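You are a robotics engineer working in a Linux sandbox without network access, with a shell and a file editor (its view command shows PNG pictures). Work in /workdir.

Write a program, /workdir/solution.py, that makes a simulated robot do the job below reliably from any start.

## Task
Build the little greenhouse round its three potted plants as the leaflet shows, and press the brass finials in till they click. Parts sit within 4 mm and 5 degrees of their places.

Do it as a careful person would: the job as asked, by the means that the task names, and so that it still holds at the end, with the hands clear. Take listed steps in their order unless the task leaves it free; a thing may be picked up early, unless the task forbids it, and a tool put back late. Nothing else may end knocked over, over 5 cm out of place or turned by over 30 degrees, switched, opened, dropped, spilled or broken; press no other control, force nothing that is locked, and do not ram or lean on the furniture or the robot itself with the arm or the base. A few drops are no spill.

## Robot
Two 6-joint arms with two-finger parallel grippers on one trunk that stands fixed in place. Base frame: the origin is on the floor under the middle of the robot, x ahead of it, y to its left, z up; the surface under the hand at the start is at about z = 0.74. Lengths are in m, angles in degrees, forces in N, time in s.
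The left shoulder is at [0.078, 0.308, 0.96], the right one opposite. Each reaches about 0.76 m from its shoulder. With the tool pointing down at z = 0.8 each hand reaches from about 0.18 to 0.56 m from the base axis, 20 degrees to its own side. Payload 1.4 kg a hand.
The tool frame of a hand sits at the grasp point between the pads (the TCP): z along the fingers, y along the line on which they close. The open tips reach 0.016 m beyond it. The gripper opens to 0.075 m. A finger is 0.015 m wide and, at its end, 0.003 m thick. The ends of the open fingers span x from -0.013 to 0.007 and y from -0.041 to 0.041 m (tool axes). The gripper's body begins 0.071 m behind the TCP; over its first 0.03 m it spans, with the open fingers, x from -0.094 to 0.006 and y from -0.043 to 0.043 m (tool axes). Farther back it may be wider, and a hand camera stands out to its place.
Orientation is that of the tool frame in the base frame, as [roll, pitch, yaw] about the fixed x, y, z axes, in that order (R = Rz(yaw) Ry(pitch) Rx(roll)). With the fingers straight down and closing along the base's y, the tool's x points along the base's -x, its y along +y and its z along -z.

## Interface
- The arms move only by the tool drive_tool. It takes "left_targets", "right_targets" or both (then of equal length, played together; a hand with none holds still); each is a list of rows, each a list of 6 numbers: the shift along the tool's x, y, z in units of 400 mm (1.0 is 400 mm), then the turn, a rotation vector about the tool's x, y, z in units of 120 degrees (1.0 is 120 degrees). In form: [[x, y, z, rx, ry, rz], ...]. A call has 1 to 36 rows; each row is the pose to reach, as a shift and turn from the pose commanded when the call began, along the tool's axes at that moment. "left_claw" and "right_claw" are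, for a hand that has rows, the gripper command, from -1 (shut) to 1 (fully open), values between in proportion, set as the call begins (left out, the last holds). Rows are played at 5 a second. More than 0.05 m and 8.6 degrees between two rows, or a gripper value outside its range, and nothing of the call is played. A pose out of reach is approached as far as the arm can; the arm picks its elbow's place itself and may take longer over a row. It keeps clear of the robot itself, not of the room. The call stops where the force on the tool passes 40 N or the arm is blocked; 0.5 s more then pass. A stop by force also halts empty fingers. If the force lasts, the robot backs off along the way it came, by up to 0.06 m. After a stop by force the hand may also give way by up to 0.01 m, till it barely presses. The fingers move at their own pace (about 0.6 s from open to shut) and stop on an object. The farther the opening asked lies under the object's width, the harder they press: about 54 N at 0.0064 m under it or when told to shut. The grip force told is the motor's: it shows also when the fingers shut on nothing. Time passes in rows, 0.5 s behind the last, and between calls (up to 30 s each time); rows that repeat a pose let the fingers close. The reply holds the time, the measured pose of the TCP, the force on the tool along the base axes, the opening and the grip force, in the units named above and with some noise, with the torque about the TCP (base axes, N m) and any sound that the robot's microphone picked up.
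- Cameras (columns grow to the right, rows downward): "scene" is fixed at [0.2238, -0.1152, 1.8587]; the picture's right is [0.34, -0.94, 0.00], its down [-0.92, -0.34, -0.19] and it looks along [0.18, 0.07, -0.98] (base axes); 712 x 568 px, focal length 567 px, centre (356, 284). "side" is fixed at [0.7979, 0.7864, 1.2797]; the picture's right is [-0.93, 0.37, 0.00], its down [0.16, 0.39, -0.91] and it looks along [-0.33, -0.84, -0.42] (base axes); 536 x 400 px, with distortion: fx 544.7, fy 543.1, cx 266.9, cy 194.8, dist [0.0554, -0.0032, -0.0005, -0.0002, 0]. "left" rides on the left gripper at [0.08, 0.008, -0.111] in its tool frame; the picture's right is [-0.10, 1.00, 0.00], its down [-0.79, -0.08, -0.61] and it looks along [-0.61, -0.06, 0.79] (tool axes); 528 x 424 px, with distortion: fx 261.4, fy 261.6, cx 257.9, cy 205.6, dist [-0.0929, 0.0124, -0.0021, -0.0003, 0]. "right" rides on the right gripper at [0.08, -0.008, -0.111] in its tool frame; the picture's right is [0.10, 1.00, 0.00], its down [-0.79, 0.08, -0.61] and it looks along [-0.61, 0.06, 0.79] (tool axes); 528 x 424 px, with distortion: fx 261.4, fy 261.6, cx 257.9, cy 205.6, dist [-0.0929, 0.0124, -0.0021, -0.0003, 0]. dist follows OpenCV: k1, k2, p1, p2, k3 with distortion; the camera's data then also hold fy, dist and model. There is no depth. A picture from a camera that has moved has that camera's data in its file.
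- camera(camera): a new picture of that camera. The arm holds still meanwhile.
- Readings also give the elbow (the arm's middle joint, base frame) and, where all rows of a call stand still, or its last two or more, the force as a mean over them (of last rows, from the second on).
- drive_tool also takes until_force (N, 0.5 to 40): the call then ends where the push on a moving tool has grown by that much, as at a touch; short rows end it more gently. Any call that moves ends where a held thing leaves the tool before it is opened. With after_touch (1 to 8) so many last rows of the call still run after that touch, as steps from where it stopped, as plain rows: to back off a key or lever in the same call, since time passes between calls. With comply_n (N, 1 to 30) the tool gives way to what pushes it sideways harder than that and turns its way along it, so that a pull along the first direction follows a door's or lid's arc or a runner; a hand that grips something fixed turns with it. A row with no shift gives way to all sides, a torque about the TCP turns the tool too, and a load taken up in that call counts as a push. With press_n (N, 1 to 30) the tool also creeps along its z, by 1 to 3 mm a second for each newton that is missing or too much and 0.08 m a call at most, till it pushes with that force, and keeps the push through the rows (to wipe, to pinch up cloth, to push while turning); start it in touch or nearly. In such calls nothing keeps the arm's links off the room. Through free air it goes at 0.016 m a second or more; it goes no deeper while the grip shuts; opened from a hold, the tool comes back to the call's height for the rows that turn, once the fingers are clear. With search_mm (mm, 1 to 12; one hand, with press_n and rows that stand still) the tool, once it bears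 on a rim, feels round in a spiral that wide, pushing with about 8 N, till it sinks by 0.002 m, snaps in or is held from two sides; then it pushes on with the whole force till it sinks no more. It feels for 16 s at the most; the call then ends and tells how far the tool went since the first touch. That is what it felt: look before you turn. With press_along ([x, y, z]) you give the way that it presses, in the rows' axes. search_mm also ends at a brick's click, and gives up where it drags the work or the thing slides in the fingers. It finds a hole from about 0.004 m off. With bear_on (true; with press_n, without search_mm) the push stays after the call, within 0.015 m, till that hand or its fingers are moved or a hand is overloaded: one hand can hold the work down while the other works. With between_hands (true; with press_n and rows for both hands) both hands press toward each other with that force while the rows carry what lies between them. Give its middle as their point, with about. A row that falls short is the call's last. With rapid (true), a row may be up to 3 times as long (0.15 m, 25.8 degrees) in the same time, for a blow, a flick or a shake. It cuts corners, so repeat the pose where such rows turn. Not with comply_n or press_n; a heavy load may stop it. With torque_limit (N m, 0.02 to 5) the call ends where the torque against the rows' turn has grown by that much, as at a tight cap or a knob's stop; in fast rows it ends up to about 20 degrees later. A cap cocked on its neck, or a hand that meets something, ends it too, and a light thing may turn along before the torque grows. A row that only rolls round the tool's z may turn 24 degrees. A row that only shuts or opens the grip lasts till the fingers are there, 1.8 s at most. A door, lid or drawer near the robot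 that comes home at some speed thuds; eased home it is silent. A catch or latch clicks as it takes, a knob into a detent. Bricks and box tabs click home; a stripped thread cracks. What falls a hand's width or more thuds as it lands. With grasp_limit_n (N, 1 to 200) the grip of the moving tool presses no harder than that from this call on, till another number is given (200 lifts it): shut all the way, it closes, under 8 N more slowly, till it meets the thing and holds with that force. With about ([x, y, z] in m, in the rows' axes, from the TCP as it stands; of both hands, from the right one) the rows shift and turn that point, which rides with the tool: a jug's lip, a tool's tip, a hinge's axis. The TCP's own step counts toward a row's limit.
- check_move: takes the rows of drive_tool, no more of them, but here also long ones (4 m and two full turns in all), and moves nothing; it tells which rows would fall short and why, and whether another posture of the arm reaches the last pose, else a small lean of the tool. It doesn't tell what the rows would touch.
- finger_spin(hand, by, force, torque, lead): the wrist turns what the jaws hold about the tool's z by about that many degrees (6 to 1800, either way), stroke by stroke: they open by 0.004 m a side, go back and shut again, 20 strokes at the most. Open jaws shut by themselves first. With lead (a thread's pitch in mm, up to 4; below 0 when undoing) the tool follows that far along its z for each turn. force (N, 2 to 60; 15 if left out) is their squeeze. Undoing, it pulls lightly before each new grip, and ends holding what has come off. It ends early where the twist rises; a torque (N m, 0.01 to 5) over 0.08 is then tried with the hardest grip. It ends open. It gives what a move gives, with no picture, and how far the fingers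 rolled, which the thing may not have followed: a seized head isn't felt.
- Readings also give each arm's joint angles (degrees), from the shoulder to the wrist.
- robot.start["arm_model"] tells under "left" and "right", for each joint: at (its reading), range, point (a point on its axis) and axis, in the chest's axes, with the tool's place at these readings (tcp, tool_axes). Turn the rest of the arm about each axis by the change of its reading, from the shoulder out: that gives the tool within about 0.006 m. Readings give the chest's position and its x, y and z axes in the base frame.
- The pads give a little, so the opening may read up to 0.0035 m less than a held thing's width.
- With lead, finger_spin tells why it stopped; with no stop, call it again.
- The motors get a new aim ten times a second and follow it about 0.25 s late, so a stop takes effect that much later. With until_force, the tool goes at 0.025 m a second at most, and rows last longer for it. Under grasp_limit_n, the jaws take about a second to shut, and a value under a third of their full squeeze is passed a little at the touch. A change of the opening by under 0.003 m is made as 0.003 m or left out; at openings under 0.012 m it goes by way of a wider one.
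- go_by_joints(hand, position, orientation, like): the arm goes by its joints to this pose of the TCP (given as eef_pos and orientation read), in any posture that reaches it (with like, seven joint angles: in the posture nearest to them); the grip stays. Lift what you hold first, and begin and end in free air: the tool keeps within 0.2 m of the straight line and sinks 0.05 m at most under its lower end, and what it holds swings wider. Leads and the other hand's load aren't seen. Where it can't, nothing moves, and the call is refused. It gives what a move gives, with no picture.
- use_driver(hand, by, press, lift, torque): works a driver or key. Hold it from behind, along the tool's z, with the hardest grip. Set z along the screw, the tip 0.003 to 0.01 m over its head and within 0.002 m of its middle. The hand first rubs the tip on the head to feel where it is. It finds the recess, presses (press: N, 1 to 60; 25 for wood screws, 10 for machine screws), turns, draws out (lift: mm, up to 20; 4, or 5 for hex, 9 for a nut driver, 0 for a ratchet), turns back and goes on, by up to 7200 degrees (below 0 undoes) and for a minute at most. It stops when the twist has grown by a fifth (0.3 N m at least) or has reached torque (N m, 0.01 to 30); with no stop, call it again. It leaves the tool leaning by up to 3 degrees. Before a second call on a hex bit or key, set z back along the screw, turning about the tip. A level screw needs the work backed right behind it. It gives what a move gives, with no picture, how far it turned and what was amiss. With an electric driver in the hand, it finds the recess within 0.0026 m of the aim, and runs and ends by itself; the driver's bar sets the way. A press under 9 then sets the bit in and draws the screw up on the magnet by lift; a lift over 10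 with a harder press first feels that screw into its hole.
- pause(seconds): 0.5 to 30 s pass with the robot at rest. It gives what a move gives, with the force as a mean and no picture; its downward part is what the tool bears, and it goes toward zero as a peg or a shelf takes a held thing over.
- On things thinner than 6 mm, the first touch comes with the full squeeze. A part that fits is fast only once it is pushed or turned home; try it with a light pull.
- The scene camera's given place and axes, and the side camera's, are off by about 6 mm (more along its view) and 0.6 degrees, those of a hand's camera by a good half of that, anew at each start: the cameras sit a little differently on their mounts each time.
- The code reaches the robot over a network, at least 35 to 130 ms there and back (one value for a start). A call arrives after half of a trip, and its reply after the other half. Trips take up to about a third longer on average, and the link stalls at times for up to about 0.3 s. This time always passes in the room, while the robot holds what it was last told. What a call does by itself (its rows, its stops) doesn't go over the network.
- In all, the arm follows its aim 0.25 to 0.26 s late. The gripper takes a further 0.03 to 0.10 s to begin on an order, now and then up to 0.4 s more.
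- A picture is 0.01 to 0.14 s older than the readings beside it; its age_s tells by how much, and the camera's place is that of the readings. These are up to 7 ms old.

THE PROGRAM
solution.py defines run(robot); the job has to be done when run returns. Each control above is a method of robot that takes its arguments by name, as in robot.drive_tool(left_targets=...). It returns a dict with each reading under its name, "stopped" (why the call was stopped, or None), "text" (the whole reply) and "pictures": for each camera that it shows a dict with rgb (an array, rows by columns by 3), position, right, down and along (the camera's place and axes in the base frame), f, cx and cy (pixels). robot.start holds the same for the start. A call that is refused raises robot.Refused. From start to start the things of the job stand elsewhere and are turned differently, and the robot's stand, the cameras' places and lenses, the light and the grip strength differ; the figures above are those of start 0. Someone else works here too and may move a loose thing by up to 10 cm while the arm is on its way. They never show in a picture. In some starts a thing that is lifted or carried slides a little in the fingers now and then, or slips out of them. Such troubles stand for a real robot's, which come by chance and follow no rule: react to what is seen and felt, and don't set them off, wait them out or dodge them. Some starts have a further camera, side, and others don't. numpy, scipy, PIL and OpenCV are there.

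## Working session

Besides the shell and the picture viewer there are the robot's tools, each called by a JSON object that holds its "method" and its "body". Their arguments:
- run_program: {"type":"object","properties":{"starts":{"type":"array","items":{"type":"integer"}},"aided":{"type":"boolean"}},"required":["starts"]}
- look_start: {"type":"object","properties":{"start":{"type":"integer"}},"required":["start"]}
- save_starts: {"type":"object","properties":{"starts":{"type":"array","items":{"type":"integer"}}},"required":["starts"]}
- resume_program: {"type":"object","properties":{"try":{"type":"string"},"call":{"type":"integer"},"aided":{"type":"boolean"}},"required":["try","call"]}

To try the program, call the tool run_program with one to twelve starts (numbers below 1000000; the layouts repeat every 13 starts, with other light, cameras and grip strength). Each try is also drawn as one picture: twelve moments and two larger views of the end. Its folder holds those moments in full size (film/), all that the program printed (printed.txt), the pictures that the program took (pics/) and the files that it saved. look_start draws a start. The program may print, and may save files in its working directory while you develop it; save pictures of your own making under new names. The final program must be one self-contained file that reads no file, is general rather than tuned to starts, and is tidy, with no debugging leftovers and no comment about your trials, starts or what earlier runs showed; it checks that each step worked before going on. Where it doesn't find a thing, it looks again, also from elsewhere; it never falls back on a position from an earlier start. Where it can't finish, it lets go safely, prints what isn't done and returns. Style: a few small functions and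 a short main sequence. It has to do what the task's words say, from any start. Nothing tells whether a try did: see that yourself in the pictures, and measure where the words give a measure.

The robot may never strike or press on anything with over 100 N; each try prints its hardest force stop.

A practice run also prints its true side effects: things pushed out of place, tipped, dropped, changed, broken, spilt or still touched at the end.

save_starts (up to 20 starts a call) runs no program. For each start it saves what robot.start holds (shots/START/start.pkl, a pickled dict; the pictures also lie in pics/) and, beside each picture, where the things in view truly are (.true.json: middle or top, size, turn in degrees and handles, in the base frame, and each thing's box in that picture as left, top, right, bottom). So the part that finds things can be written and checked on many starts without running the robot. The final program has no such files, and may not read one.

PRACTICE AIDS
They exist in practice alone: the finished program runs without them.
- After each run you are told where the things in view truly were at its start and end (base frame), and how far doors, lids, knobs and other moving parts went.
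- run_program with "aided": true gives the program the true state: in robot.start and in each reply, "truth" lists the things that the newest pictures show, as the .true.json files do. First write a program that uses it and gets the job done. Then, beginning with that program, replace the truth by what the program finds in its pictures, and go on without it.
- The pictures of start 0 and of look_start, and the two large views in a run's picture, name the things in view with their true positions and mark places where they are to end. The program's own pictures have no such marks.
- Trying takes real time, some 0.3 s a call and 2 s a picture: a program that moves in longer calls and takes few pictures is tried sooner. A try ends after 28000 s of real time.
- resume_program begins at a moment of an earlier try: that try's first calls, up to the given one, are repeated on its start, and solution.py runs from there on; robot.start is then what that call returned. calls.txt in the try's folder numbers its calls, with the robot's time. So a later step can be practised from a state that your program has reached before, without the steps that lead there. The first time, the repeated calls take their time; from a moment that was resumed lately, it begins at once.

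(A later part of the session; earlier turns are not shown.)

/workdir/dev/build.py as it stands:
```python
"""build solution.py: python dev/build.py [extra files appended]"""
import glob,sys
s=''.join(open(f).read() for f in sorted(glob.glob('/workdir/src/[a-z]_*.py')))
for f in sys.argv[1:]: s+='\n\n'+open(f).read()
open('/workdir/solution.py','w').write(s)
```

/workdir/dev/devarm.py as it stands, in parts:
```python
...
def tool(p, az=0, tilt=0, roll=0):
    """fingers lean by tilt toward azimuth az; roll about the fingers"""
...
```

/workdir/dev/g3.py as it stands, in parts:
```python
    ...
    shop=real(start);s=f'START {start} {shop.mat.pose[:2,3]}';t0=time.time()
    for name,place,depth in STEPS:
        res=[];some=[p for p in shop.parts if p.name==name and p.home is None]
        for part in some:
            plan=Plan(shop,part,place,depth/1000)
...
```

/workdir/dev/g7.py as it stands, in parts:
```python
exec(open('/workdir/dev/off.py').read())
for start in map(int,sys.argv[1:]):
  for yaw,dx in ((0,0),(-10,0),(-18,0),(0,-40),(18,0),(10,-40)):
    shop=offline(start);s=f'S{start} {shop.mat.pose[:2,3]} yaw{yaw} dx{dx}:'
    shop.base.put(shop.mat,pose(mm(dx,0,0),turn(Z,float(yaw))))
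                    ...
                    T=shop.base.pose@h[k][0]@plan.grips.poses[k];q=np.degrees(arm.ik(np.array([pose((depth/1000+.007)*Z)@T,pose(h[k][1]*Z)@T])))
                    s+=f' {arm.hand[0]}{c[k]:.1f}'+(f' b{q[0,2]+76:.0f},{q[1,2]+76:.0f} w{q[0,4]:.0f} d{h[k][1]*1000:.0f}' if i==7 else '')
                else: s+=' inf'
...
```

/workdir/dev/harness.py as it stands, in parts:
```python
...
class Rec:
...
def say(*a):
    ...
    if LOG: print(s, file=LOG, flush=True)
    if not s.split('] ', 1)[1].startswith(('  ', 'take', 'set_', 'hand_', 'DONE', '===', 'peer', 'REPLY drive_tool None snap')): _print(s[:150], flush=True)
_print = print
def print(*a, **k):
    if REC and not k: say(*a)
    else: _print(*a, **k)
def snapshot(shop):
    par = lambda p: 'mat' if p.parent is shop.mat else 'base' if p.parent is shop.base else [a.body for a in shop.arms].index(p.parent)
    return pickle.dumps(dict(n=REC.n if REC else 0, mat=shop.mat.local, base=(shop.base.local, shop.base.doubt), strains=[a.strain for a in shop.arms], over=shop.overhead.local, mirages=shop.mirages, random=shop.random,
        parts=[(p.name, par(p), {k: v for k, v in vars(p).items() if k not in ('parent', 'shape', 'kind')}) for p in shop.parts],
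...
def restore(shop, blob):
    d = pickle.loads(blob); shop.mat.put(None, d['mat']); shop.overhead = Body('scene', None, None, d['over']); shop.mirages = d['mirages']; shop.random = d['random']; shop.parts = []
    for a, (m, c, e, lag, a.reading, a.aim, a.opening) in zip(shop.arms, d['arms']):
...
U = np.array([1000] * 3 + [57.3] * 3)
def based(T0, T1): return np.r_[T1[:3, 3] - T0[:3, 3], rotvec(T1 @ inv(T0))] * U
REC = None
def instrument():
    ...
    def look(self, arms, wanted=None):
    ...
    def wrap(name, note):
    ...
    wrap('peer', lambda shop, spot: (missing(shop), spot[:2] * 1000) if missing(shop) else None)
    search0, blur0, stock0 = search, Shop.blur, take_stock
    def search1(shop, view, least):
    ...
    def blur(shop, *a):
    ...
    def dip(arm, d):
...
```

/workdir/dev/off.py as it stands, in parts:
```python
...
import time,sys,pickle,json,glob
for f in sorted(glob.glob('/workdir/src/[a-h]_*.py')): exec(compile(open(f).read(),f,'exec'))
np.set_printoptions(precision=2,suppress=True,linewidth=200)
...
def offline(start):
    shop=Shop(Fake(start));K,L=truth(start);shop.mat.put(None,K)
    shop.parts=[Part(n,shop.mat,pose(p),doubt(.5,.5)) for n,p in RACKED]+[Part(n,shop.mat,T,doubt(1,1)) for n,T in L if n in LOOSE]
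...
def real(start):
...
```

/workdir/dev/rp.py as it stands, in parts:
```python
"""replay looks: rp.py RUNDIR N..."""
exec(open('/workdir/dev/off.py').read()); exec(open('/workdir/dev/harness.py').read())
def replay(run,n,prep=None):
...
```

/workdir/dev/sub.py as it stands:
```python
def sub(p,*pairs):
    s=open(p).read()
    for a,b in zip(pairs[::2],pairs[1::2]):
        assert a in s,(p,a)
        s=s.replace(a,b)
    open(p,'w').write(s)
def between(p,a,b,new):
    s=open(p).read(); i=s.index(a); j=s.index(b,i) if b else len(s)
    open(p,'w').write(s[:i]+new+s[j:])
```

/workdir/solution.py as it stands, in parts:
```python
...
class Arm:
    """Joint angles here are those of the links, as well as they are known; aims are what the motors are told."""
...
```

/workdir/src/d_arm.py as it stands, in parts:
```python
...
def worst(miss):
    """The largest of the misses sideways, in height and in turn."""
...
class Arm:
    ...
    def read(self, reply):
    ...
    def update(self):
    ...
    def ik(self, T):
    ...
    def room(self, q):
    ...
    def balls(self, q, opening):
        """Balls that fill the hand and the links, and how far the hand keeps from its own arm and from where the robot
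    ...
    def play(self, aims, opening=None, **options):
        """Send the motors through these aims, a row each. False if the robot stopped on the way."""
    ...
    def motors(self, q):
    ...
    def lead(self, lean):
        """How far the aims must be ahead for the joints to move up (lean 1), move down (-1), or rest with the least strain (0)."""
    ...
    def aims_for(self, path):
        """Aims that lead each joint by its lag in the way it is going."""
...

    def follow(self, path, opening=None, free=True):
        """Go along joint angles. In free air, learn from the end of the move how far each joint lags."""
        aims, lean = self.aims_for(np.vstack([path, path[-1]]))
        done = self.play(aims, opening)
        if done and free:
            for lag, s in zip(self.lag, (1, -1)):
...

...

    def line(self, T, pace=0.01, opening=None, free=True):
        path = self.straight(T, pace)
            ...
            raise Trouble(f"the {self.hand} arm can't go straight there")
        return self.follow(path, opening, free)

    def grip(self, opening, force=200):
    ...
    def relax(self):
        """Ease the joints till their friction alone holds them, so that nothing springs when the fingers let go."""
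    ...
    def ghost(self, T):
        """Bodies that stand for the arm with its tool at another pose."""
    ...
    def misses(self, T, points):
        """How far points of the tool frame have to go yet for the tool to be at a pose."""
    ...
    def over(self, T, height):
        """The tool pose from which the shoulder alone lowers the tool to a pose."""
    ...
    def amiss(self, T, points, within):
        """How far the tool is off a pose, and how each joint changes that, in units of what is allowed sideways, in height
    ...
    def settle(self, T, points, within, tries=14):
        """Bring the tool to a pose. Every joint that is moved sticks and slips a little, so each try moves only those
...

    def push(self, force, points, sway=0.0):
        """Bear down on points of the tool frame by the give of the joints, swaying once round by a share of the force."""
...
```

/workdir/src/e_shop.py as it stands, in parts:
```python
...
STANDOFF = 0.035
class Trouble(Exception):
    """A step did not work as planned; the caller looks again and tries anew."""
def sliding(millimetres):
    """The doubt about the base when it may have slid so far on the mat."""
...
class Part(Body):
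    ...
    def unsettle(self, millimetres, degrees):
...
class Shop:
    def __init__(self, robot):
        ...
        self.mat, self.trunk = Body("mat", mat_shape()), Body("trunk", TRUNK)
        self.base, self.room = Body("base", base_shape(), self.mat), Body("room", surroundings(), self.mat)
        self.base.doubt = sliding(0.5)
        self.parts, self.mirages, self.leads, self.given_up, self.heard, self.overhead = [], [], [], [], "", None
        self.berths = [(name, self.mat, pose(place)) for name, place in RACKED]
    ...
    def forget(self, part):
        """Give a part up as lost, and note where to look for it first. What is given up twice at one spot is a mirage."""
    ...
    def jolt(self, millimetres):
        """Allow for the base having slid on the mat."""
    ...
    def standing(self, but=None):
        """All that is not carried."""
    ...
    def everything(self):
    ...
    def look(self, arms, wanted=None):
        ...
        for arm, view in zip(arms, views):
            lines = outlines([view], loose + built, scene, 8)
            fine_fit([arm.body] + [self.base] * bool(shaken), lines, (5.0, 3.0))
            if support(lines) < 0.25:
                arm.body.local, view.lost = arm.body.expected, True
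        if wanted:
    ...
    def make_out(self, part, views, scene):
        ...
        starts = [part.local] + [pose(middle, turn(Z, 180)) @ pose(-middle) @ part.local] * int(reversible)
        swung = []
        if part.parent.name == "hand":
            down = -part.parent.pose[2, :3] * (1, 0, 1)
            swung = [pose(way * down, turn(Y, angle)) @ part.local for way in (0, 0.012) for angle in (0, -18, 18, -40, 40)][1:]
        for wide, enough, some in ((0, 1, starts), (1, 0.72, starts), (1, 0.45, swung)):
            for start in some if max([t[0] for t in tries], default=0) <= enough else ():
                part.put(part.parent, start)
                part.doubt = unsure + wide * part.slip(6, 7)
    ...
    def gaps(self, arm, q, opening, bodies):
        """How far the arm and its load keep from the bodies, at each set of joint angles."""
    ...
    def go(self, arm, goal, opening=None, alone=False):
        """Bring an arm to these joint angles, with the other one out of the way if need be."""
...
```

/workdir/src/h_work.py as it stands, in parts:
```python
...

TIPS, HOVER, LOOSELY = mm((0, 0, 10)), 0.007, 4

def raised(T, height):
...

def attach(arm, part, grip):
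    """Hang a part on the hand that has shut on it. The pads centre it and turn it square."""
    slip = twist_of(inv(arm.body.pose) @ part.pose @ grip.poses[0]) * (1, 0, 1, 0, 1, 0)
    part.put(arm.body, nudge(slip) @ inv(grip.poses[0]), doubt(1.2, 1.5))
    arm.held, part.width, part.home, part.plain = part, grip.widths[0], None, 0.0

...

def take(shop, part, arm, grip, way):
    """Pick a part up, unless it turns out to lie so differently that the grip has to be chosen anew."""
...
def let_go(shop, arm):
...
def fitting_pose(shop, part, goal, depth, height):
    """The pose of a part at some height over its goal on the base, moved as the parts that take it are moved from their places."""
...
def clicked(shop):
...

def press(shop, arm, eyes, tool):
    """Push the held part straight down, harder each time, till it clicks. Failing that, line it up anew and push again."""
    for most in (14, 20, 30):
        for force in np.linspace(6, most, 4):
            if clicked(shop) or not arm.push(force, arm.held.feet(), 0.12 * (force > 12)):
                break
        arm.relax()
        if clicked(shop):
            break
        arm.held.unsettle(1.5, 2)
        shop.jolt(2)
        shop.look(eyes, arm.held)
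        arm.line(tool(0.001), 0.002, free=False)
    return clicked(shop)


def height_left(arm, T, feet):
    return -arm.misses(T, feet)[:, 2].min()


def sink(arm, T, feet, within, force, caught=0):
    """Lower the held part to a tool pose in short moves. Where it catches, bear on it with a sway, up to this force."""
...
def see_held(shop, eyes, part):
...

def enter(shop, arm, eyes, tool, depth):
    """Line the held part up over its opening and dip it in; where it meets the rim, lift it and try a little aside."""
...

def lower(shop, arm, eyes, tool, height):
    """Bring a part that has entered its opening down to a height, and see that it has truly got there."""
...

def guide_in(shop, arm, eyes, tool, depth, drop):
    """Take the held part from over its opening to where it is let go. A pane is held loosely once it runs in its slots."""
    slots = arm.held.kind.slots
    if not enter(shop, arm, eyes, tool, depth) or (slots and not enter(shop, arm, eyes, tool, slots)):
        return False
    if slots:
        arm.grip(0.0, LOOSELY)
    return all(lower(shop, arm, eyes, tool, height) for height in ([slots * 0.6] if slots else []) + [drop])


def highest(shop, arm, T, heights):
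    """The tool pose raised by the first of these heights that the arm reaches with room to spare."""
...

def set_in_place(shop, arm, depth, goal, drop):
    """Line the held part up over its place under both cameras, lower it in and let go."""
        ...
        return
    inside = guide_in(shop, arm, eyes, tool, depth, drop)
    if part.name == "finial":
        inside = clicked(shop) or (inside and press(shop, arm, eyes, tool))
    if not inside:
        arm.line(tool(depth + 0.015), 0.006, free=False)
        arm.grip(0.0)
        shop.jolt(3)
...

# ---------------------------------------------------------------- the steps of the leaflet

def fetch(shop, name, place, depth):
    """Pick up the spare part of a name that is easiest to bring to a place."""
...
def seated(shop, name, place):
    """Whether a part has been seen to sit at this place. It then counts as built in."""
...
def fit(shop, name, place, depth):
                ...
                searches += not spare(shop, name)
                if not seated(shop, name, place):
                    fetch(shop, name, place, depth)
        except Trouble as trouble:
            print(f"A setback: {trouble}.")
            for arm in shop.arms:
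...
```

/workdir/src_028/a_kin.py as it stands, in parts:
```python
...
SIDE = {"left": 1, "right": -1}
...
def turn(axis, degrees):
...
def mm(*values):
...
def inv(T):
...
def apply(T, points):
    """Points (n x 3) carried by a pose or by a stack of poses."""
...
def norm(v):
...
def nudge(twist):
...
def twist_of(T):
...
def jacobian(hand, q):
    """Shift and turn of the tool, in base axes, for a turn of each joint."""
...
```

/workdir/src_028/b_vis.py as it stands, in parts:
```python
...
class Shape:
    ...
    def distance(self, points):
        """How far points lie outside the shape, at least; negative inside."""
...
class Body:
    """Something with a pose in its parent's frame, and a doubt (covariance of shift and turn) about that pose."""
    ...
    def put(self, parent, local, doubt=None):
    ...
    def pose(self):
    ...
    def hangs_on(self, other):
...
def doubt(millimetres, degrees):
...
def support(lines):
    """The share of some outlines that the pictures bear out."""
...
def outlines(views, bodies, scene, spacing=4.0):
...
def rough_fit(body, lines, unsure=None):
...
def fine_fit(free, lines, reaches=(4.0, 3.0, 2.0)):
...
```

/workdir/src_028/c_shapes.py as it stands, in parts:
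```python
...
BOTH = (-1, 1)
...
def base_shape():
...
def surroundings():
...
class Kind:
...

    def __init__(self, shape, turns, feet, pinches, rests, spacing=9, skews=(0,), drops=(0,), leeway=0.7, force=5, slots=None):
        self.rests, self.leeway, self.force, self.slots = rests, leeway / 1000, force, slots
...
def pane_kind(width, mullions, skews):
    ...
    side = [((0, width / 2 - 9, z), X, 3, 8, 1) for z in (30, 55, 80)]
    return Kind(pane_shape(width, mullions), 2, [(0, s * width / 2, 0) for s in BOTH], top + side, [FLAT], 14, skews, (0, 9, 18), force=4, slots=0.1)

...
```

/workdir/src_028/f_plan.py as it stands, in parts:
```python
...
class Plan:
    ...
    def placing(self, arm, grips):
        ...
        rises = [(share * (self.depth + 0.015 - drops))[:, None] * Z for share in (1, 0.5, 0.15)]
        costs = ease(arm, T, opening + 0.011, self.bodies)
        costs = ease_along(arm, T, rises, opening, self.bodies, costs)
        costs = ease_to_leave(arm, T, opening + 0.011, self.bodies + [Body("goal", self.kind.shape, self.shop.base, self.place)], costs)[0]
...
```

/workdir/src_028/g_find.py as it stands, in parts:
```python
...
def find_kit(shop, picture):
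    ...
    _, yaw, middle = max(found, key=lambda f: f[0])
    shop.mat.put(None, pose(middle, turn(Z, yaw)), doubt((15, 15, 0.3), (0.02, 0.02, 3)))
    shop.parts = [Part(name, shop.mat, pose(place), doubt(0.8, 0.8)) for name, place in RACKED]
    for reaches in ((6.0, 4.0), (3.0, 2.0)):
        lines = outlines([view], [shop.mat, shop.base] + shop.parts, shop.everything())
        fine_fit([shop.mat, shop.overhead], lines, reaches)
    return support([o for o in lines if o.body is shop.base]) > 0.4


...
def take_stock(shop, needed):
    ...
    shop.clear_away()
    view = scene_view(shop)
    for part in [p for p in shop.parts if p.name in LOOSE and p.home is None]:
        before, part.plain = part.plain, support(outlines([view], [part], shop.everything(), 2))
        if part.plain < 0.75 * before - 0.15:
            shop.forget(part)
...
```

View /tmp/a.jpg

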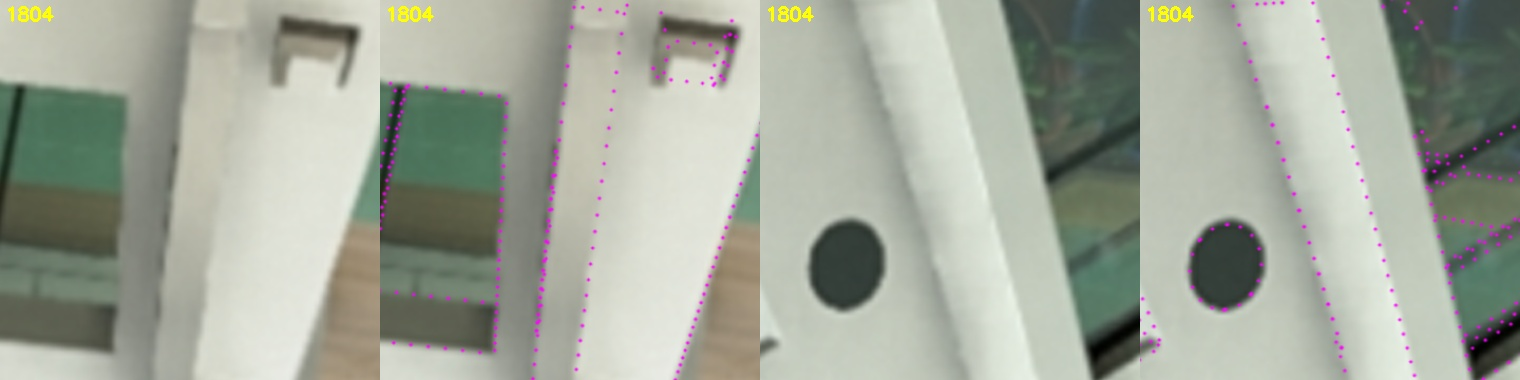

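```bash
cd /workdir && cp -r src src_030 && grep -n "\.line(" src/*.py | grep -v "free=False" | cut -c1-160 && cat > /tmp/ed1.py <<'EOF'
exec(open('/workdir/dev/sub.py').read())
D,E,G,H,I,C,B=['/workdir/src/'+n for n in ('d_arm.py','e_shop.py','g_find.py','h_work.py','i_main.py','c_shapes.py','b_vis.py')]
sub(D,'''    def follow(self, path, opening=None, free=True):
        """Go along joint angles. In free air, learn from the end of the move how far each joint lags."""
        aims, lean = self.aims_for(np.vstack([path, path[-1]]))
        done = self.play(aims, opening)
''','''    def follow(self, path, opening=None, free=True, torques=0.0):
        """Go along joint angles. In free air, learn from the end of the move how far each joint lags."""
        aims, lean = self.aims_for(np.vstack([path, path[-1]]))
        done = self.play(aims + torques / self.STIFFNESS, opening)
''','''    def line(self, T, pace=0.01, opening=None, free=True):''','''    def line(self, T, pace=0.01, free=True, torques=0.0):''',
'''        return self.follow(path, opening, free)''','''        return self.follow(path, None, free, torques)''')
between(D,'    def push(self, force',None,'''    def torques(self, forces, points):
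        """What the joints bear when points of the tool frame exert these forces."""
        lever = apply(self.body.pose, points).mean(0) - self.body.pose[:3, 3]
        return np.concatenate([forces, np.cross(lever, forces)], -1) @ jacobian(self.hand, self.q)

    def push(self, force, points, sway=0.0):
        """Bear down on points of the tool frame by the give of the joints, swaying once round by a share of the force."""
        ring = turn(Z, np.arange(0, 450, 45)) @ X * sway * force
        torques = self.torques(np.vstack([np.outer([0.3, 0.6, 1], -force * Z), ring[:len(ring) * bool(sway)] - force * Z, -force * Z]), points)
        return self.play(self.motors(self.q) + torques / self.STIFFNESS + self.lead(np.clip(torques / 0.15, -1, 1)))
''')
open(B,'a').write('''

def refind(body, riders, views, scene, unsure):
    """Search widely for a body that may have slid. What is found counts only if the pictures bear it out clearly better."""
    known, lines = dict(vars(body)), outlines(views, riders, scene, 6)
    before = support(lines)
    body.put(body.parent, body.local, unsure)
    rough_fit(body, lines)
    for reach in (4.0, 2.0):
        lines = outlines(views, riders, scene, 6)
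        fine_fit([body], lines, (reach,))
    if support(lines) > before + 0.1:
        body.put(body.parent, body.local, unsure / 16)
    else:
        vars(body).update(known)
''')
sub(E,'''            lines = outlines([view], loose + built, scene, 8)
            fine_fit([arm.body] + [self.base] * bool(shaken), lines, (5.0, 3.0))
            if support(lines) < 0.25:
''','''            fine_fit([arm.body] + [self.base] * bool(shaken), outlines([view], loose + built, scene, 8), (5.0, 3.0))
        if shaken:
            refind(self.base, built, views, scene, sliding(6))
        for arm, view in zip(arms, views):
            if support(outlines([view], loose + built, scene, 8)) < 0.25:
''','''        swung = []
''','''        swung = []
        if part.parent is self.base:
            starts += [pose(drop * Z) @ part.local for drop in part.kind.drops[1:]]
            part.doubt, lines = doubt(0.6, 0.5), outlines(views, [part], scene, 3)
            fine_fit([part], lines, (3.0, 2.0))
            tries.append((support(lines) + 0.15 * (support(lines) > 0.45), starts[0], part.local, part.doubt))
''','''self.base, self.room = Body("base", base_shape(), self.mat), Body("room", surroundings(), self.mat)''',
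'''self.base, self.room = Body("base", base_shape(), self.mat), Body("room", surroundings())''')
sub(G,'''        fine_fit([shop.mat, shop.overhead], lines, reaches)
''','''        fine_fit([shop.mat, shop.overhead], lines, reaches)
        shop.room.put(None, shop.mat.pose)
''','''    shop.mat.put(None, pose(middle, turn(Z, yaw)), doubt((15, 15, 0.3), (0.02, 0.02, 3)))
''','''    shop.mat.put(None, pose(middle, turn(Z, yaw)), doubt((15, 15, 0.3), (0.02, 0.02, 3)))
    shop.room.put(None, shop.mat.pose)
''','''    view = scene_view(shop)
    for part in [p for p in shop.parts if p.name in LOOSE''','''    view = scene_view(shop)
    for body, reach in ((shop.mat, 20), (shop.base, 10)):
        refind(body, [b for b in [shop.mat, shop.base] + shop.parts if b.hangs_on(body)], [view], shop.everything(), sliding(reach))
    for part in [p for p in shop.parts if p.name in LOOSE''')
sub(H,'''TIPS, HOVER, LOOSELY = mm((0, 0, 10)), 0.007, 4''','''PADS, TIP, HOVER = mm((0, 0, 10)), mm((0, 0, 16)), 0.007''','TIPS','PADS')
sub(H,'''    attach(arm, part, grip)
    arm.line(highest(shop, arm, arm.body.pose, (0.05, 0.04, 0.032)), 0.008)
    if grip.skews[0]:
        arm.grip(0.0)
''','''    attach(arm, part, grip)
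    lift(shop, arm)
    if grip.skews[0]:
        arm.grip(0.0)
''','''def take(shop, part, arm, grip, way):''','''def lift(shop, arm):
    """Draw the held part up. Where it jams in its rack, ease the grip; rather let go than drag the rack along."""
    T = highest(shop, arm, arm.body.pose, (0.05, 0.04, 0.032))
    for force in (12, 7, 5):
        arm.line(T, 0.008)
        if arm.misses(T, PADS)[0, 2] < 0.012:
            return force < 12 and arm.grip(0.0)
        arm.grip(0.0, force)
    part = arm.held
    let_go(shop, arm)
    shop.forget(part)
    raise Trouble(f"the {part.name} is stuck")


def take(shop, part, arm, grip, way):''')
between(H,'def press(shop','def height_left','''def press(shop, arm, eyes, tool):
    """Push the held part straight down, harder each time, till it clicks. Failing that, line it up anew and push again."""
    part = arm.held
    for most in (14, 20, 26):
        for force in np.linspace(6, most, 4):
            if clicked(shop) or not arm.push(force, part.feet(), 0.12 * (force > 12)):
                break
            if height_left(arm, tool(0), part.feet()) < -0.005 - 0.0005 * force:
                break
        arm.relax()
        if clicked(shop) or norm(arm.misses(tool(0), part.feet())).max() > 0.008:
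            break
        part.unsettle(1.5, 2)
        shop.jolt(2)
        shop.look(eyes, part)
        arm.line(tool(0.001), 0.002, free=False)
    return clicked(shop)


''')
between(H,'def enter(shop','def lower(','''def rise(arm, T):
    """Take the held part straight up to the height of a tool pose."""
    arm.line(raised(arm.body.pose, max(arm.misses(T, arm.held.feet())[:, 2].max(), 0)), 0.005, free=False)


def dip_in(shop, arm, eyes, tool, depth, aside):
    """Line the held part up over an opening and dip it in. False if it meets the rim."""
    part, bite = arm.held, min(depth, 0.005)
    within = (part.kind.leeway, 0.003, 0.022)
    for _ in range(4):
        feet, T = part.feet(), arm.over(pose(aside) @ tool(depth), HOVER)
        if worst(arm.amiss(T, feet, within)[0]) < 1.3:
            break
        near = norm(arm.misses(T, feet)).max() < 0.005
        if arm.settle(T, feet, within) and near:
            break
        see_held(shop, eyes, part)
    feet, T = part.feet(), tool(depth - bite)
    for more in (0, 0.002, 0.004):
        arm.dip(more + height_left(arm, T, feet))
        if height_left(arm, T, feet) < bite / 2:
            return True
    return sink(arm, T, feet, bite / 2, part.kind.force, 2)


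def enter(shop, arm, eyes, tool, depth):
    """Get the held part started in its opening. Where it meets the rim, lift it and try a little aside."""
    part, bearing, spread = arm.held, shop.random.uniform(0, 360), 0.002 if arm.shunned else 0.001
    for attempt in range(5):
        aside = turn(Z, bearing + 120 * attempt) @ X * spread * (attempt > 1)
        if all(dip_in(shop, arm, eyes, tool, height, aside) for height in (depth, *part.kind.slots)):
            return True
        rise(arm, tool(depth + HOVER + 0.002))
        part.unsettle(1.5, 2)
        shop.jolt(1.5)
        see_held(shop, eyes, part)
    return False


''')
between(H,'def guide_in(','def highest(','''def guide_in(shop, arm, eyes, tool, depth, drop):
    """Take the held part from over its opening to where it is let go. A pane may turn in the fingers once it runs in its slots."""
    slots = arm.held.kind.slots
    if not enter(shop, arm, eyes, tool, depth):
        return False
    if slots:
        arm.grip(0.0, 15)
    return all(lower(shop, arm, eyes, tool, height) for height in [0.6 * top for top in slots] + [drop])


''')
sub(C,'force=5, slots=None','force=5, slots=()','slots=0.1)','slots=(0.1,))')
sub(H,'''def set_in_place(shop''','''def pointing(shop, spots, leans):
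    """Random tool poses with the shut fingertips at these spots, leaning by so many degrees."""
    spins = turn(Z, shop.random.uniform(0, 360, (2, len(spots))))
    return pose(spots, spins[0] @ turn(Y, 180 - shop.random.uniform(*leans, len(spots))) @ spins[1]) @ pose(-TIP[0])


def hold_down(shop, arm, tool, depth):
    """Rest the other hand's fingertips on the ridge, which would see-saw when a finial is pressed into its overhanging end."""
    other, ridge = shop.other(arm), next(p for p in shop.parts if p.name == "ridge")
    levers = shop.random.uniform(0.05, 0.135, 6000)
    end = np.sign(apply(inv(ridge.pose) @ tool(0), arm.held.feet())[0, 1])
    T = pointing(shop, apply(ridge.pose, np.outer(end * (0.076 - levers), Y) + 0.018 * Z), (0, 55))
    ghosts = [b for lifted in (tool(0), tool(depth + 0.03), tool(0) @ pose(-STANDOFF * Z)) for b in arm.ghost(lifted)]
    costs = ease_along(other, T, [0.03 * Z, 0.012 * Z], 0.0, shop.standing(), np.zeros(len(T))) + 0.12 / levers + 2 * (1 + T[:, 2, 2])
    some = best_few(costs, 400)
    costs[some] += 100 * (0.03 - clearance(other.balls(other.ik(T[some]), 0.0)[0], ghosts)) if len(some) else 0
    some = some[best_few(np.where(costs[some] < 9, costs[some], np.inf), 24)]
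    some = some[shop.gaps(other, other.ik(T[some]), 0.0, ghosts) > 0.012] if len(some) else some
    if not len(some):
        return
    touch = inv(ridge.pose) @ T[some[(costs[some] + 2 * np.log(shop.blur(arm, tool(depth + HOVER), other.ik(T[some])))).argmin()]]
    shop.go(other, other.ik(raised(ridge.pose @ touch, 0.03)), 0.0)
    for height in (0.012, HOVER):
        shop.look([other, arm], arm.held)
        other.settle(other.over(ridge.pose @ touch, height), TIP, (0.0015, 0.003, 0.1))
    sink(other, raised(ridge.pose @ touch, -0.004), TIP, 0.001, 0)
    other.push(1.5, TIP)


def set_in_place(shop''','''    inside = guide_in(shop, arm, eyes, tool, depth, drop)
''','''    if part.name == "finial":
        hold_down(shop, arm, tool, depth)
        see_held(shop, eyes, part)
    inside = guide_in(shop, arm, eyes, tool, depth, drop)
''','''        arm.line(tool(depth + 0.015), 0.006, free=False)
''','''        rise(arm, tool(depth + 0.015))
''')
sub(H,'''# ---------------------------------------------------------------- the steps of the leaflet
''','''# ---------------------------------------------------------------- turning the base, so that the arms reach its far sides

STANCES = {"wide": [pose(mm(-20, 0, 0), turn(Z, 18))], "narrow": [pose(mm(-12, 25, 0), turn(Z, -10))], "ridge": []}
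FACES = [(mm(x, 100 * s, 11), -s * Y) for s in BOTH for x in (-50, 0, 50)] + [(mm(-66, y, 11), X) for y in (-80, 0, 80)]
GYRATION = 0.1


def skid(spot, way):
    """How the base shifts and turns for each length that a spot of it is pushed."""
    lever = np.cross(spot, way) * Z
    return np.r_[way, lever / GYRATION ** 2] / (1 + lever @ lever / GYRATION ** 2)


def shove(shop, spot, inward, way, length):
    """Push a spot on a face of the base with shut fingertips. False if neither hand gets there."""
    base, bodies = shop.base, [b for b in shop.standing() if b is not shop.base]
    touches = pointing(shop, np.tile(spot, (3000, 1)), (15, 55))
    touches = touches[touches[:, :3, 2] @ inward > 0.3]
    T, R, options = base.pose @ touches, base.pose[:3, :3], []
    for arm in shop.arms:
        costs = ease_along(arm, T, [0 * Z, 0.03 * Z - 0.012 * R @ inward], 0.0, bodies, np.zeros(len(T)))
        costs = ease_along(arm, T, [length * R @ way], 0.0, [b for b in bodies if not b.hangs_on(base)], costs)
        costs += 0.3 * norm(arm.ik(T) - arm.q)
        options.append((costs.min(), arm, touches[costs.argmin()]))
    cost, arm, touch = min(options, key=lambda o: o[0])
    if cost > 4:
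        return False
    shop.go(arm, arm.ik(base.pose @ pose(0.03 * Z - 0.012 * inward) @ touch), 0.0)
    shop.look([arm])
    arm.line(base.pose @ pose(-0.01 * inward) @ touch, 0.008)
    gone = lambda: (apply(inv(base.pose) @ arm.body.pose, TIP)[0] - spot) @ inward / (way @ inward) + 0.003
    for force in range(1, 13):
        if gone() > length - 0.001:
            break
        arm.line(base.pose @ pose((length - 0.003) * way) @ touch, 0.004, False, arm.torques(force * R @ way, TIP))
    base.put(shop.mat, base.local @ nudge(max(gone(), 0) * skid(spot, way)), sliding(5))
    arm.line(pose(0.005 * Z - 0.015 * R @ inward) @ arm.body.pose, 0.005, False)
    shop.look([arm])
    return True


def move_base(shop, stance):
    """Bring the base to a pose on the mat, stroke by stroke, each the one that does most."""
    weights = np.repeat([1, 0.15], 3)
    for _ in range(14):
        left, strokes = twist_of(inv(shop.base.local) @ stance) * weights, []
        for (spot, inward), slant in itertools.product(FACES, (-25, 0, 25)):
            way = turn(Z, slant) @ inward
            effect = skid(spot, way) * weights
            length = np.clip(effect @ left / (effect @ effect), 0, 0.025)
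            strokes.append((norm(left) - norm(left - length * effect), spot, inward, way, length))
        strokes.sort(key=lambda s: -s[0])
        if not any(shove(shop, *stroke) for gain, *stroke in strokes[:10] if gain > 0.002):
            return


def take_stance(shop, name, place, depth):
    """Turn the base if that makes a place much easier to reach for the arm by the racks; else have it as it stood at first."""
    stances, here, costs = [np.eye(4)] + STANCES[name], shop.base.local, []
    for stance in stances[:len(stances) * bool(STANCES[name])]:
        shop.base.local = stance
        costs.append(Plan(shop, Part(name, shop.mat, place, None), place, depth).worth(shop.arms[0], 0)[1].min(initial=20) + 1.5 * len(costs))
    shop.base.local, stance = here, stances[np.argmin(costs or 0)]
    if not np.allclose(stance, shop.stance):
        move_base(shop, stance)
        shop.stance = stance


# ---------------------------------------------------------------- the steps of the leaflet
''')
sub(E,'''        self.base.doubt = sliding(0.5)
''','''        self.base.doubt, self.stance = sliding(0.5), np.eye(4)
''')
sub(H,'''                if not seated(shop, name, place):
                    fetch(''','''                if not seated(shop, name, place):
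                    if name in STANCES and not any(p.name == name and p.home is not None for p in shop.parts):
                        take_stance(shop, name, place, depth)
                    fetch(''')
EOF
python /tmp/ed1.py && cat > dev/g8.py <<'EOF'
exec(open('/workdir/dev/off.py').read())
for start in map(int,sys.argv[1:]):
    shop=real(start) if start<12 else offline(start);shop.room.put(None,shop.mat.pose);s=f'S{start} {shop.mat.pose[:2,3]}'
    for i,(name,place,depth) in enumerate(STEPS[:10]):
        some=[p for p in shop.parts if p.name==name and p.home is None];part=some[-1] if some else Part(name,shop.mat,place,None)
        if i in (7,9):
            s+=' | '+name
            for st in [np.eye(4)]+STANCES[name]:
                shop.base.local=st
                s+=' %.1f'%Plan(shop,part,place,depth/1000).worth(shop.arms[0],0)[1].min(initial=20)
                s+=' (gap %.0f)'%(1000*min(shop.base.shape.distance(apply(inv(shop.base.pose)@p.pose,p.kind.balls[:,:3])).min() for p in shop.parts if p.home is None))
            shop.base.local=np.eye(4)
        part.put(shop.base,place,doubt(.5,.5));part.home=place
    print(s,flush=True)
EOF
sed -i 's/shop.mat.put(None,K)$/shop.mat.put(None,K);shop.room.put(None,K)/' dev/off.py; sed -i "s/shop.mat.put(None, d\['mat'\]);/shop.mat.put(None, d['mat']); shop.room.put(None, d['mat']); shop.stance = d.get('stance', np.eye(4));/; s/return pickle.dumps(dict(n=/return pickle.dumps(dict(stance=shop.stance, n=/" dev/harness.py
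(python dev/g8.py 0 1 2 3 4 5 & python dev/g8.py 6 7 8 9 10 11 12 > /tmp/g7b.txt; wait; cat /tmp/g7b.txt)
```

```text
src/e_shop.py:235:        arm.line(pose(STANDOFF * way) @ T, 0.007)
src/h_work.py:28:            if arm.room(arm.ik(target(distance))) < 0 or not arm.line(target(distance)):
src/h_work.py:68:    arm.line(highest(shop, arm, arm.body.pose, (0.05, 0.04, 0.032)), 0.008)
src/h_work.py:283:    arm.line(arm.body.pose @ pose(-0.05 * Z))
S0 [ 0.56 -0.12] | wide 11.3 (gap 45) 5.1 (gap 26) | narrow 10.2 (gap 45) 6.3 (gap 46)
S1 [ 0.46 -0.02] | wide 2.9 (gap 46) 1.6 (gap 26) | narrow 3.0 (gap 46) 1.6 (gap 46)
S2 [ 0.51 -0.12] | wide 7.8 (gap 23) 3.9 (gap 12) | narrow 8.5 (gap 23) 5.2 (gap 46)
S3 [0.56 0.04] | wide 12.8 (gap 39) 3.9 (gap 26) | narrow 3.4 (gap 39) 2.5 (gap 9)
S4 [ 0.46 -0.07] | wide 3.6 (gap 35) 1.9 (gap 17) | narrow 4.9 (gap 35) 2.5 (gap 46)
S5 [ 0.51 -0.02] | wide 6.1 (gap 45) 2.3 (gap 26) | narrow 3.8 (gap 45) 2.5 (gap 46)
S6 [ 0.56 -0.02] | wide 11.4 (gap 45) 3.9 (gap 26) | narrow 5.6 (gap 45) 3.2 (gap 46)
S7 [ 0.56 -0.07] | wide 10.8 (gap 19) 4.8 (gap 7) | narrow 7.4 (gap 19) 4.6 (gap 43)
S8 [ 0.51 -0.07] | wide 6.5 (gap 46) 2.8 (gap 26) | narrow 6.0 (gap 46) 3.2 (gap 46)
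S9 [0.46 0.04] | wide 2.4 (gap 46) 1.3 (gap 26) | narrow 1.6 (gap 46) 0.9 (gap 46)
S10 [0.56 0.04] | wide 12.8 (gap 50) 3.9 (gap 53) | narrow 3.4 (gap 51) 2.5 (gap 46)
S11 [0.51 0.04] | wide 6.4 (gap 45) 2.0 (gap 26) | narrow 2.6 (gap 45) 1.6 (gap 10)
S12 [ 0.56 -0.02] | wide 11.4 (gap 16) 3.9 (gap 23) | narrow 5.6 (gap 16) 3.2 (gap 24)
```

```bash
cd /workdir && cat > /tmp/ed2.py <<'EOF'
exec(open('/workdir/dev/sub.py').read())
H='/workdir/src/h_work.py'
between(H,'def lift(shop','def take(shop','''def lift(shop, arm):
    """Draw the held part up. Where it jams in its rack, ease the grip; rather let go than drag the rack along."""
    part, T = arm.held, highest(shop, arm, arm.body.pose, (0.05, 0.04, 0.032))
    for force in (None, 12, 6):
        if force and part.name not in LOOSE:
            arm.grip(0.0, force)
        arm.line(T, 0.008)
        if arm.misses(T, PADS)[0, 2] < 0.014:
            return arm.grip(0.0)
    let_go(shop, arm)
    shop.forget(part)
    raise Trouble(f"the {part.name} is stuck")


''')
sub(H,'''    lift(shop, arm)
    if grip.skews[0]:
        arm.grip(0.0)
''','''    lift(shop, arm)
''')
between(H,'def hold_down(','def set_in_place(','''def ridge_touch(shop, arm, ridge, tool, depth):
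    """A pose on the ridge for the other hand's fingertips: well back from the finial, and with a good sight of it."""
    other, levers = shop.other(arm), shop.random.uniform(0.045, 0.135, 6000)
    end = np.sign(apply(inv(ridge.pose) @ tool(0), arm.held.feet())[0, 1])
    T = pointing(shop, apply(ridge.pose, np.outer(end * (0.076 - levers), Y) + 0.018 * Z), (0, 70))
    ghosts = [b for there in (tool(0), tool(depth + 0.03), tool(0) @ pose(-STANDOFF * Z)) for b in arm.ghost(there)]
    costs = ease_along(other, T, [0.03 * Z, 0.012 * Z], 0.0, shop.standing(), np.zeros(len(T))) + 0.12 / levers + 2 * (1 + T[:, 2, 2])
    ok = np.isfinite(costs)
    gaps = clearance(other.balls(other.ik(T[ok]), 0.0)[0], ghosts)
    costs[ok] += np.where(gaps > 0.012, 100 * (0.03 - gaps), np.inf)
    some = best_few(costs, 24)
    if len(some):
        return inv(ridge.pose) @ T[some[(costs[some] + 2 * np.log(shop.blur(arm, tool(depth + HOVER), other.ik(T[some])))).argmin()]]


def hold_down(shop, arm, tool, depth):
    """Rest the other hand on the ridge, which would see-saw when a finial is pressed into its overhanging end."""
    other, ridge = shop.other(arm), next(p for p in shop.parts if p.name == "ridge")
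    touch = ridge_touch(shop, arm, ridge, tool, depth)
    if touch is None:
        raise Trouble("the other hand can't hold the ridge down")
    shop.go(other, other.ik(raised(ridge.pose @ touch, 0.03)), 0.0)
    for height in (0.014, HOVER):
        shop.look([other, arm], arm.held)
        other.settle(other.over(ridge.pose @ touch, height), TIP, (0.0015, 0.003, 0.1))
    sink(other, raised(ridge.pose @ touch, -0.003), TIP, 0.001, 0)
    other.push(1.5, TIP)


''')
EOF
python /tmp/ed2.py && cat > dev/g9.py <<'EOF'
exec(open('/workdir/dev/off.py').read())
for start in map(int,sys.argv[1:]):
    shop=real(start);s=f'S{start} {shop.mat.pose[:2,3]}'
    for i,(name,place,depth) in enumerate(STEPS[:17]):
        some=[p for p in shop.parts if p.name==name and p.home is None];part=some[-1] if some else Part(name,shop.mat,place,doubt(1,1))
        if part not in shop.parts: shop.parts.append(part)
        if name=='finial':
            depth/=1000;plan=Plan(shop,part,place,depth);s+=f'\n   y{place[1,3]*1000:.0f}'
            for arm in shop.arms:
                grips,costs=plan.worth(arm,0);s+=f' {arm.hand[0]}'
                for k in (0,5,15,30)[:len(grips)//9]:
                    g=grips[k];goal=plan.placing(arm,g)[1][0][0];keep=(part.parent,part.local)
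                    part.put(arm.body,inv(g.poses[0]),doubt(1,1));arm.held=part;part.width=.012;arm.opening=.012
                    tool=lambda h: fitting_pose(shop,part,goal,depth,h)@inv(part.local)
                    ridge=[p for p in shop.parts if p.name=='ridge'][0];t=time.time()
                    T=ridge_touch(shop,arm,ridge,tool,depth)
                    s+=f' [{costs[k]:.1f} '+('none]' if T is None else f'lev{abs(apply(T,TIP)[0,1]-place[1,3])*1000:.0f} t{np.degrees(np.arccos(-T[2,2])):.0f} b{shop.blur(arm,tool(.015),shop.other(arm).ik(ridge.pose@T)[None])[0]*1000:.1f}]')
                    arm.held=None;part.put(*keep,doubt(1,1))
        part.put(shop.base,place,doubt(.5,.5));part.home=place
    print(s,flush=True)
EOF
(python dev/g9.py 0 1 2 & python dev/g9.py 3 9 7 > /tmp/g7b.txt; wait; cat /tmp/g7b.txt)
```

```text
S0 [ 0.56 -0.12]
   y-76 l [3.9 none] r [0.8 lev103 t44 b0.9] [1.1 lev134 t37 b1.0] [2.6 lev122 t65 b2.5] [4.4 lev98 t40 b1.0]
   y76 l [2.0 lev126 t24 b0.9] r [1.2 none] [2.7 none]
S1 [ 0.46 -0.02]
   y-76 l [1.2 none] [2.8 none] r [0.5 lev117 t28 b0.9] [1.0 lev111 t16 b0.9] [1.2 lev118 t15 b1.0] [4.0 lev134 t11 b0.8]
   y76 l [0.5 lev117 t26 b0.9] [1.1 lev124 t14 b0.7] [1.2 lev119 t18 b0.9] [3.3 lev120 t18 b1.0] r [0.8 none] [1.9 none] [3.3 none]
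S2 [ 0.51 -0.12]
   y-76 l [3.3 none] [5.0 none] r [0.5 lev103 t35 b1.0] [1.1 lev110 t27 b1.0] [1.2 lev134 t53 b1.8] [3.9 lev105 t29 b0.8]
   y76 l [1.2 lev124 t19 b0.8] [2.5 lev124 t16 b0.8] r [0.8 none] [1.2 none] [1.9 none]
S3 [0.56 0.04]
   y-76 l [2.0 none] r [1.2 lev113 t26 b0.8] [1.2 lev118 t36 b0.9] [3.9 lev101 t40 b1.0]
   y76 l [0.9 lev114 t30 b0.9] [2.0 lev134 t60 b2.3] [3.3 lev122 t36 b1.4] r [2.7 none]
S9 [0.46 0.04]
   y-76 l [0.8 lev46 t63 b0.8] [1.6 none] [3.3 none] [6.0 lev101 t30 b0.9] r [0.6 lev116 t20 b0.7] [1.5 lev134 t11 b0.9] [1.1 lev122 t14 b0.7] [4.4 lev116 t14 b1.0]
   y76 l [0.5 lev124 t20 b0.8] [1.2 lev123 t17 b0.9] [1.7 lev107 t16 b0.7] [3.9 lev112 t23 b0.9] r [1.2 none] [2.6 none]
S7 [ 0.56 -0.07]
   y-76 l [3.3 none] [5.0 none] r [0.8 lev134 t37 b1.3] [1.6 lev122 t65 b2.1] [3.3 lev105 t35 b1.0] [4.9 lev132 t32 b1.1]
   y76 l [1.3 lev126 t30 b1.0] [2.7 lev126 t31 b0.9] r [1.8 none] [3.3 none]
```

```bash
cd /workdir && cat > /tmp/ed3.py <<'EOF'
exec(open('/workdir/dev/sub.py').read())
F='/workdir/src/f_plan.py'
sub(F,'''        costs = ease(arm, T, opening + 0.011, self.bodies)
        costs = ease_along(arm, T, rises''','''        crossed = self.name == "finial" and SIDE[arm.hand] * self.place[1, 3] < 0  # the other hand could not hold the ridge
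        costs = ease(arm, T, opening + 0.011, self.bodies) + (np.inf if crossed else 0)
        costs = ease_along(arm, T, rises''')
EOF
python /tmp/ed3.py && sed -e 's/for name,place,depth in STEPS:/for name,place,depth in STEPS[:17]:/; s/for part in some:/for part in some*(name=="finial"):/; s/if not res: s+=f. | FAIL {name} {part.local\[:2,3\]\*1000}.;part=some\[0\]/if not res: part=some[0];s+=f" | FAIL {part.local[:2,3]*1000}"*(name=="finial")/; s/if c0>4.5 or k or what!=.place.: s+=t/s+=t+f" at {(part.local[:2,3]*1000).round()}"/' dev/g3.py > dev/g10.py && (python dev/g10.py 0 1 2 3 4 5 & python dev/g10.py 6 7 8 9 10 11 > /tmp/g7b.txt; wait; cat /tmp/g7b.txt)
```

```text
START 0 [ 0.56 -0.12] | finial 9.0r t15 >park 8.0 at [-215.  244.] | finial 19.4l t38 >park 9.3 at [-64. 335.] (6s)
START 1 [ 0.46 -0.02] | finial 7.4l t0 >park 6.8 at [-20. 340.] | finial 8.6l t15 >park 7.4 at [-181.  288.] (5s)
START 2 [ 0.51 -0.12] | finial 7.8l t0 >park 7.2 at [-246.  277.] | finial 6.7l t23 >place 5.5 t68 at [-165.  465.] (13s)
START 3 [0.56 0.04] | finial 7.5l t0 >park 6.9 at [-111.  313.] | finial 7.1l t15 >place 6.0 t75 at [ -5. 161.] (6s)
START 4 [ 0.46 -0.07] | finial 3.1r t38 >place 1.5 t53 at [-159.  132.] | MISSING finial (1s)
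START 5 [ 0.51 -0.02] | finial 3.7r t30 >place 2.3 t60 at [-170.  108.] | finial 5.1l t30 >place 3.3 t60 at [-213.  328.] (2s)
START 6 [ 0.56 -0.02] | finial 7.9l t7 >park 7.1 at [-148.   89.] | finial 3.7l t37 >place 1.6 t53 at [ 19. 329.] (6s)
START 7 [ 0.56 -0.07] | finial 4.1r t45 >place 1.8 t45 at [-109.  104.] | finial 4.5l t45 >place 2.0 t45 at [-219.  210.] (4s)
START 8 [ 0.51 -0.07] | finial 3.2r t38 >place 1.5 t53 at [-148.  344.] | MISSING finial (1s)
START 9 [0.46 0.04] | finial 7.7l t0 >park 7.0 at [-207.  158.] | finial 8.8l t7 >park 7.0 at [-186.  249.] (7s)
START 10 [0.56 0.04] | finial 7.5l t0 >park 6.9 at [-259.  365.] | finial 10.1l t1 >place 5.4 t90 at [-134.  392.] (10s)
START 11 [0.51 0.04] | finial 5.9r t0 >place 5.3 t90 at [-214.   61.] | finial 8.8l t30 >park 7.5 at [-89. 171.] (4s)
```

```bash
cd /workdir && cat > /tmp/ed4.py <<'EOF'
exec(open('/workdir/dev/sub.py').read())
sub('/workdir/src/h_work.py','''        except Trouble as trouble:
            print(f"A setback''','''        except (Trouble, ValueError, IndexError) as trouble:
            print(f"A setback''')
sub('/workdir/dev/harness.py','''    if REC and not k: say(*a)
''','''    if REC and not k:
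        say(*a); e = __import__('sys').exc_info()[1]
        if e is not None and not isinstance(e, Trouble): say('BUG', traceback.format_exc()[-600:]); _print(traceback.format_exc()[-600:])
''','''    search0, blur0, stock0 =''','''    wrap('shove', lambda shop, spot, inward, way, length: (spot * 1000, way, round(length * 1000), 'from', twist_of(shop.base.local)[[0, 1, 5]] * U[[0, 1, 5]]))
    wrap('hold_down', lambda shop, arm, tool, depth: arm.hand); wrap('move_base', lambda shop, stance: (twist_of(stance)[[0, 1, 5]] * U[[0, 1, 5]],))
    line0 = Arm.line
    def line(arm, T, pace=0.01, free=True, torques=0.0):
        B = arm.body.pose; ok = line0(arm, T, pace, free, torques)
        if np.any(torques): say('  stroke', arm.hand[0], based(B, arm.body.pose), 'left', based(arm.body.pose, T)[:3], 'F', arm.force)
        return ok
    Arm.line = line
    refind0 = refind
    def refind1(body, *a):
        B = body.local; refind0(body, *a)
        if body.local is not B: say('  refind', body.name, based(B, body.local))
    globals()['refind'] = refind1
    search0, blur0, stock0 =''',"""startswith(('  ', 'take',""","""startswith(('  ', 'shove', 'hold_', 'move_', 'take',""")
EOF
python /tmp/ed4.py && echo '{}' > dev/cfg.json && python dev/build.py dev/harness.py && python -c "
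import ast;ast.parse(open('/workdir/solution.py').read())" && python -m pyflakes solution.py 2>/dev/null | head
```

```text
(no output)
```

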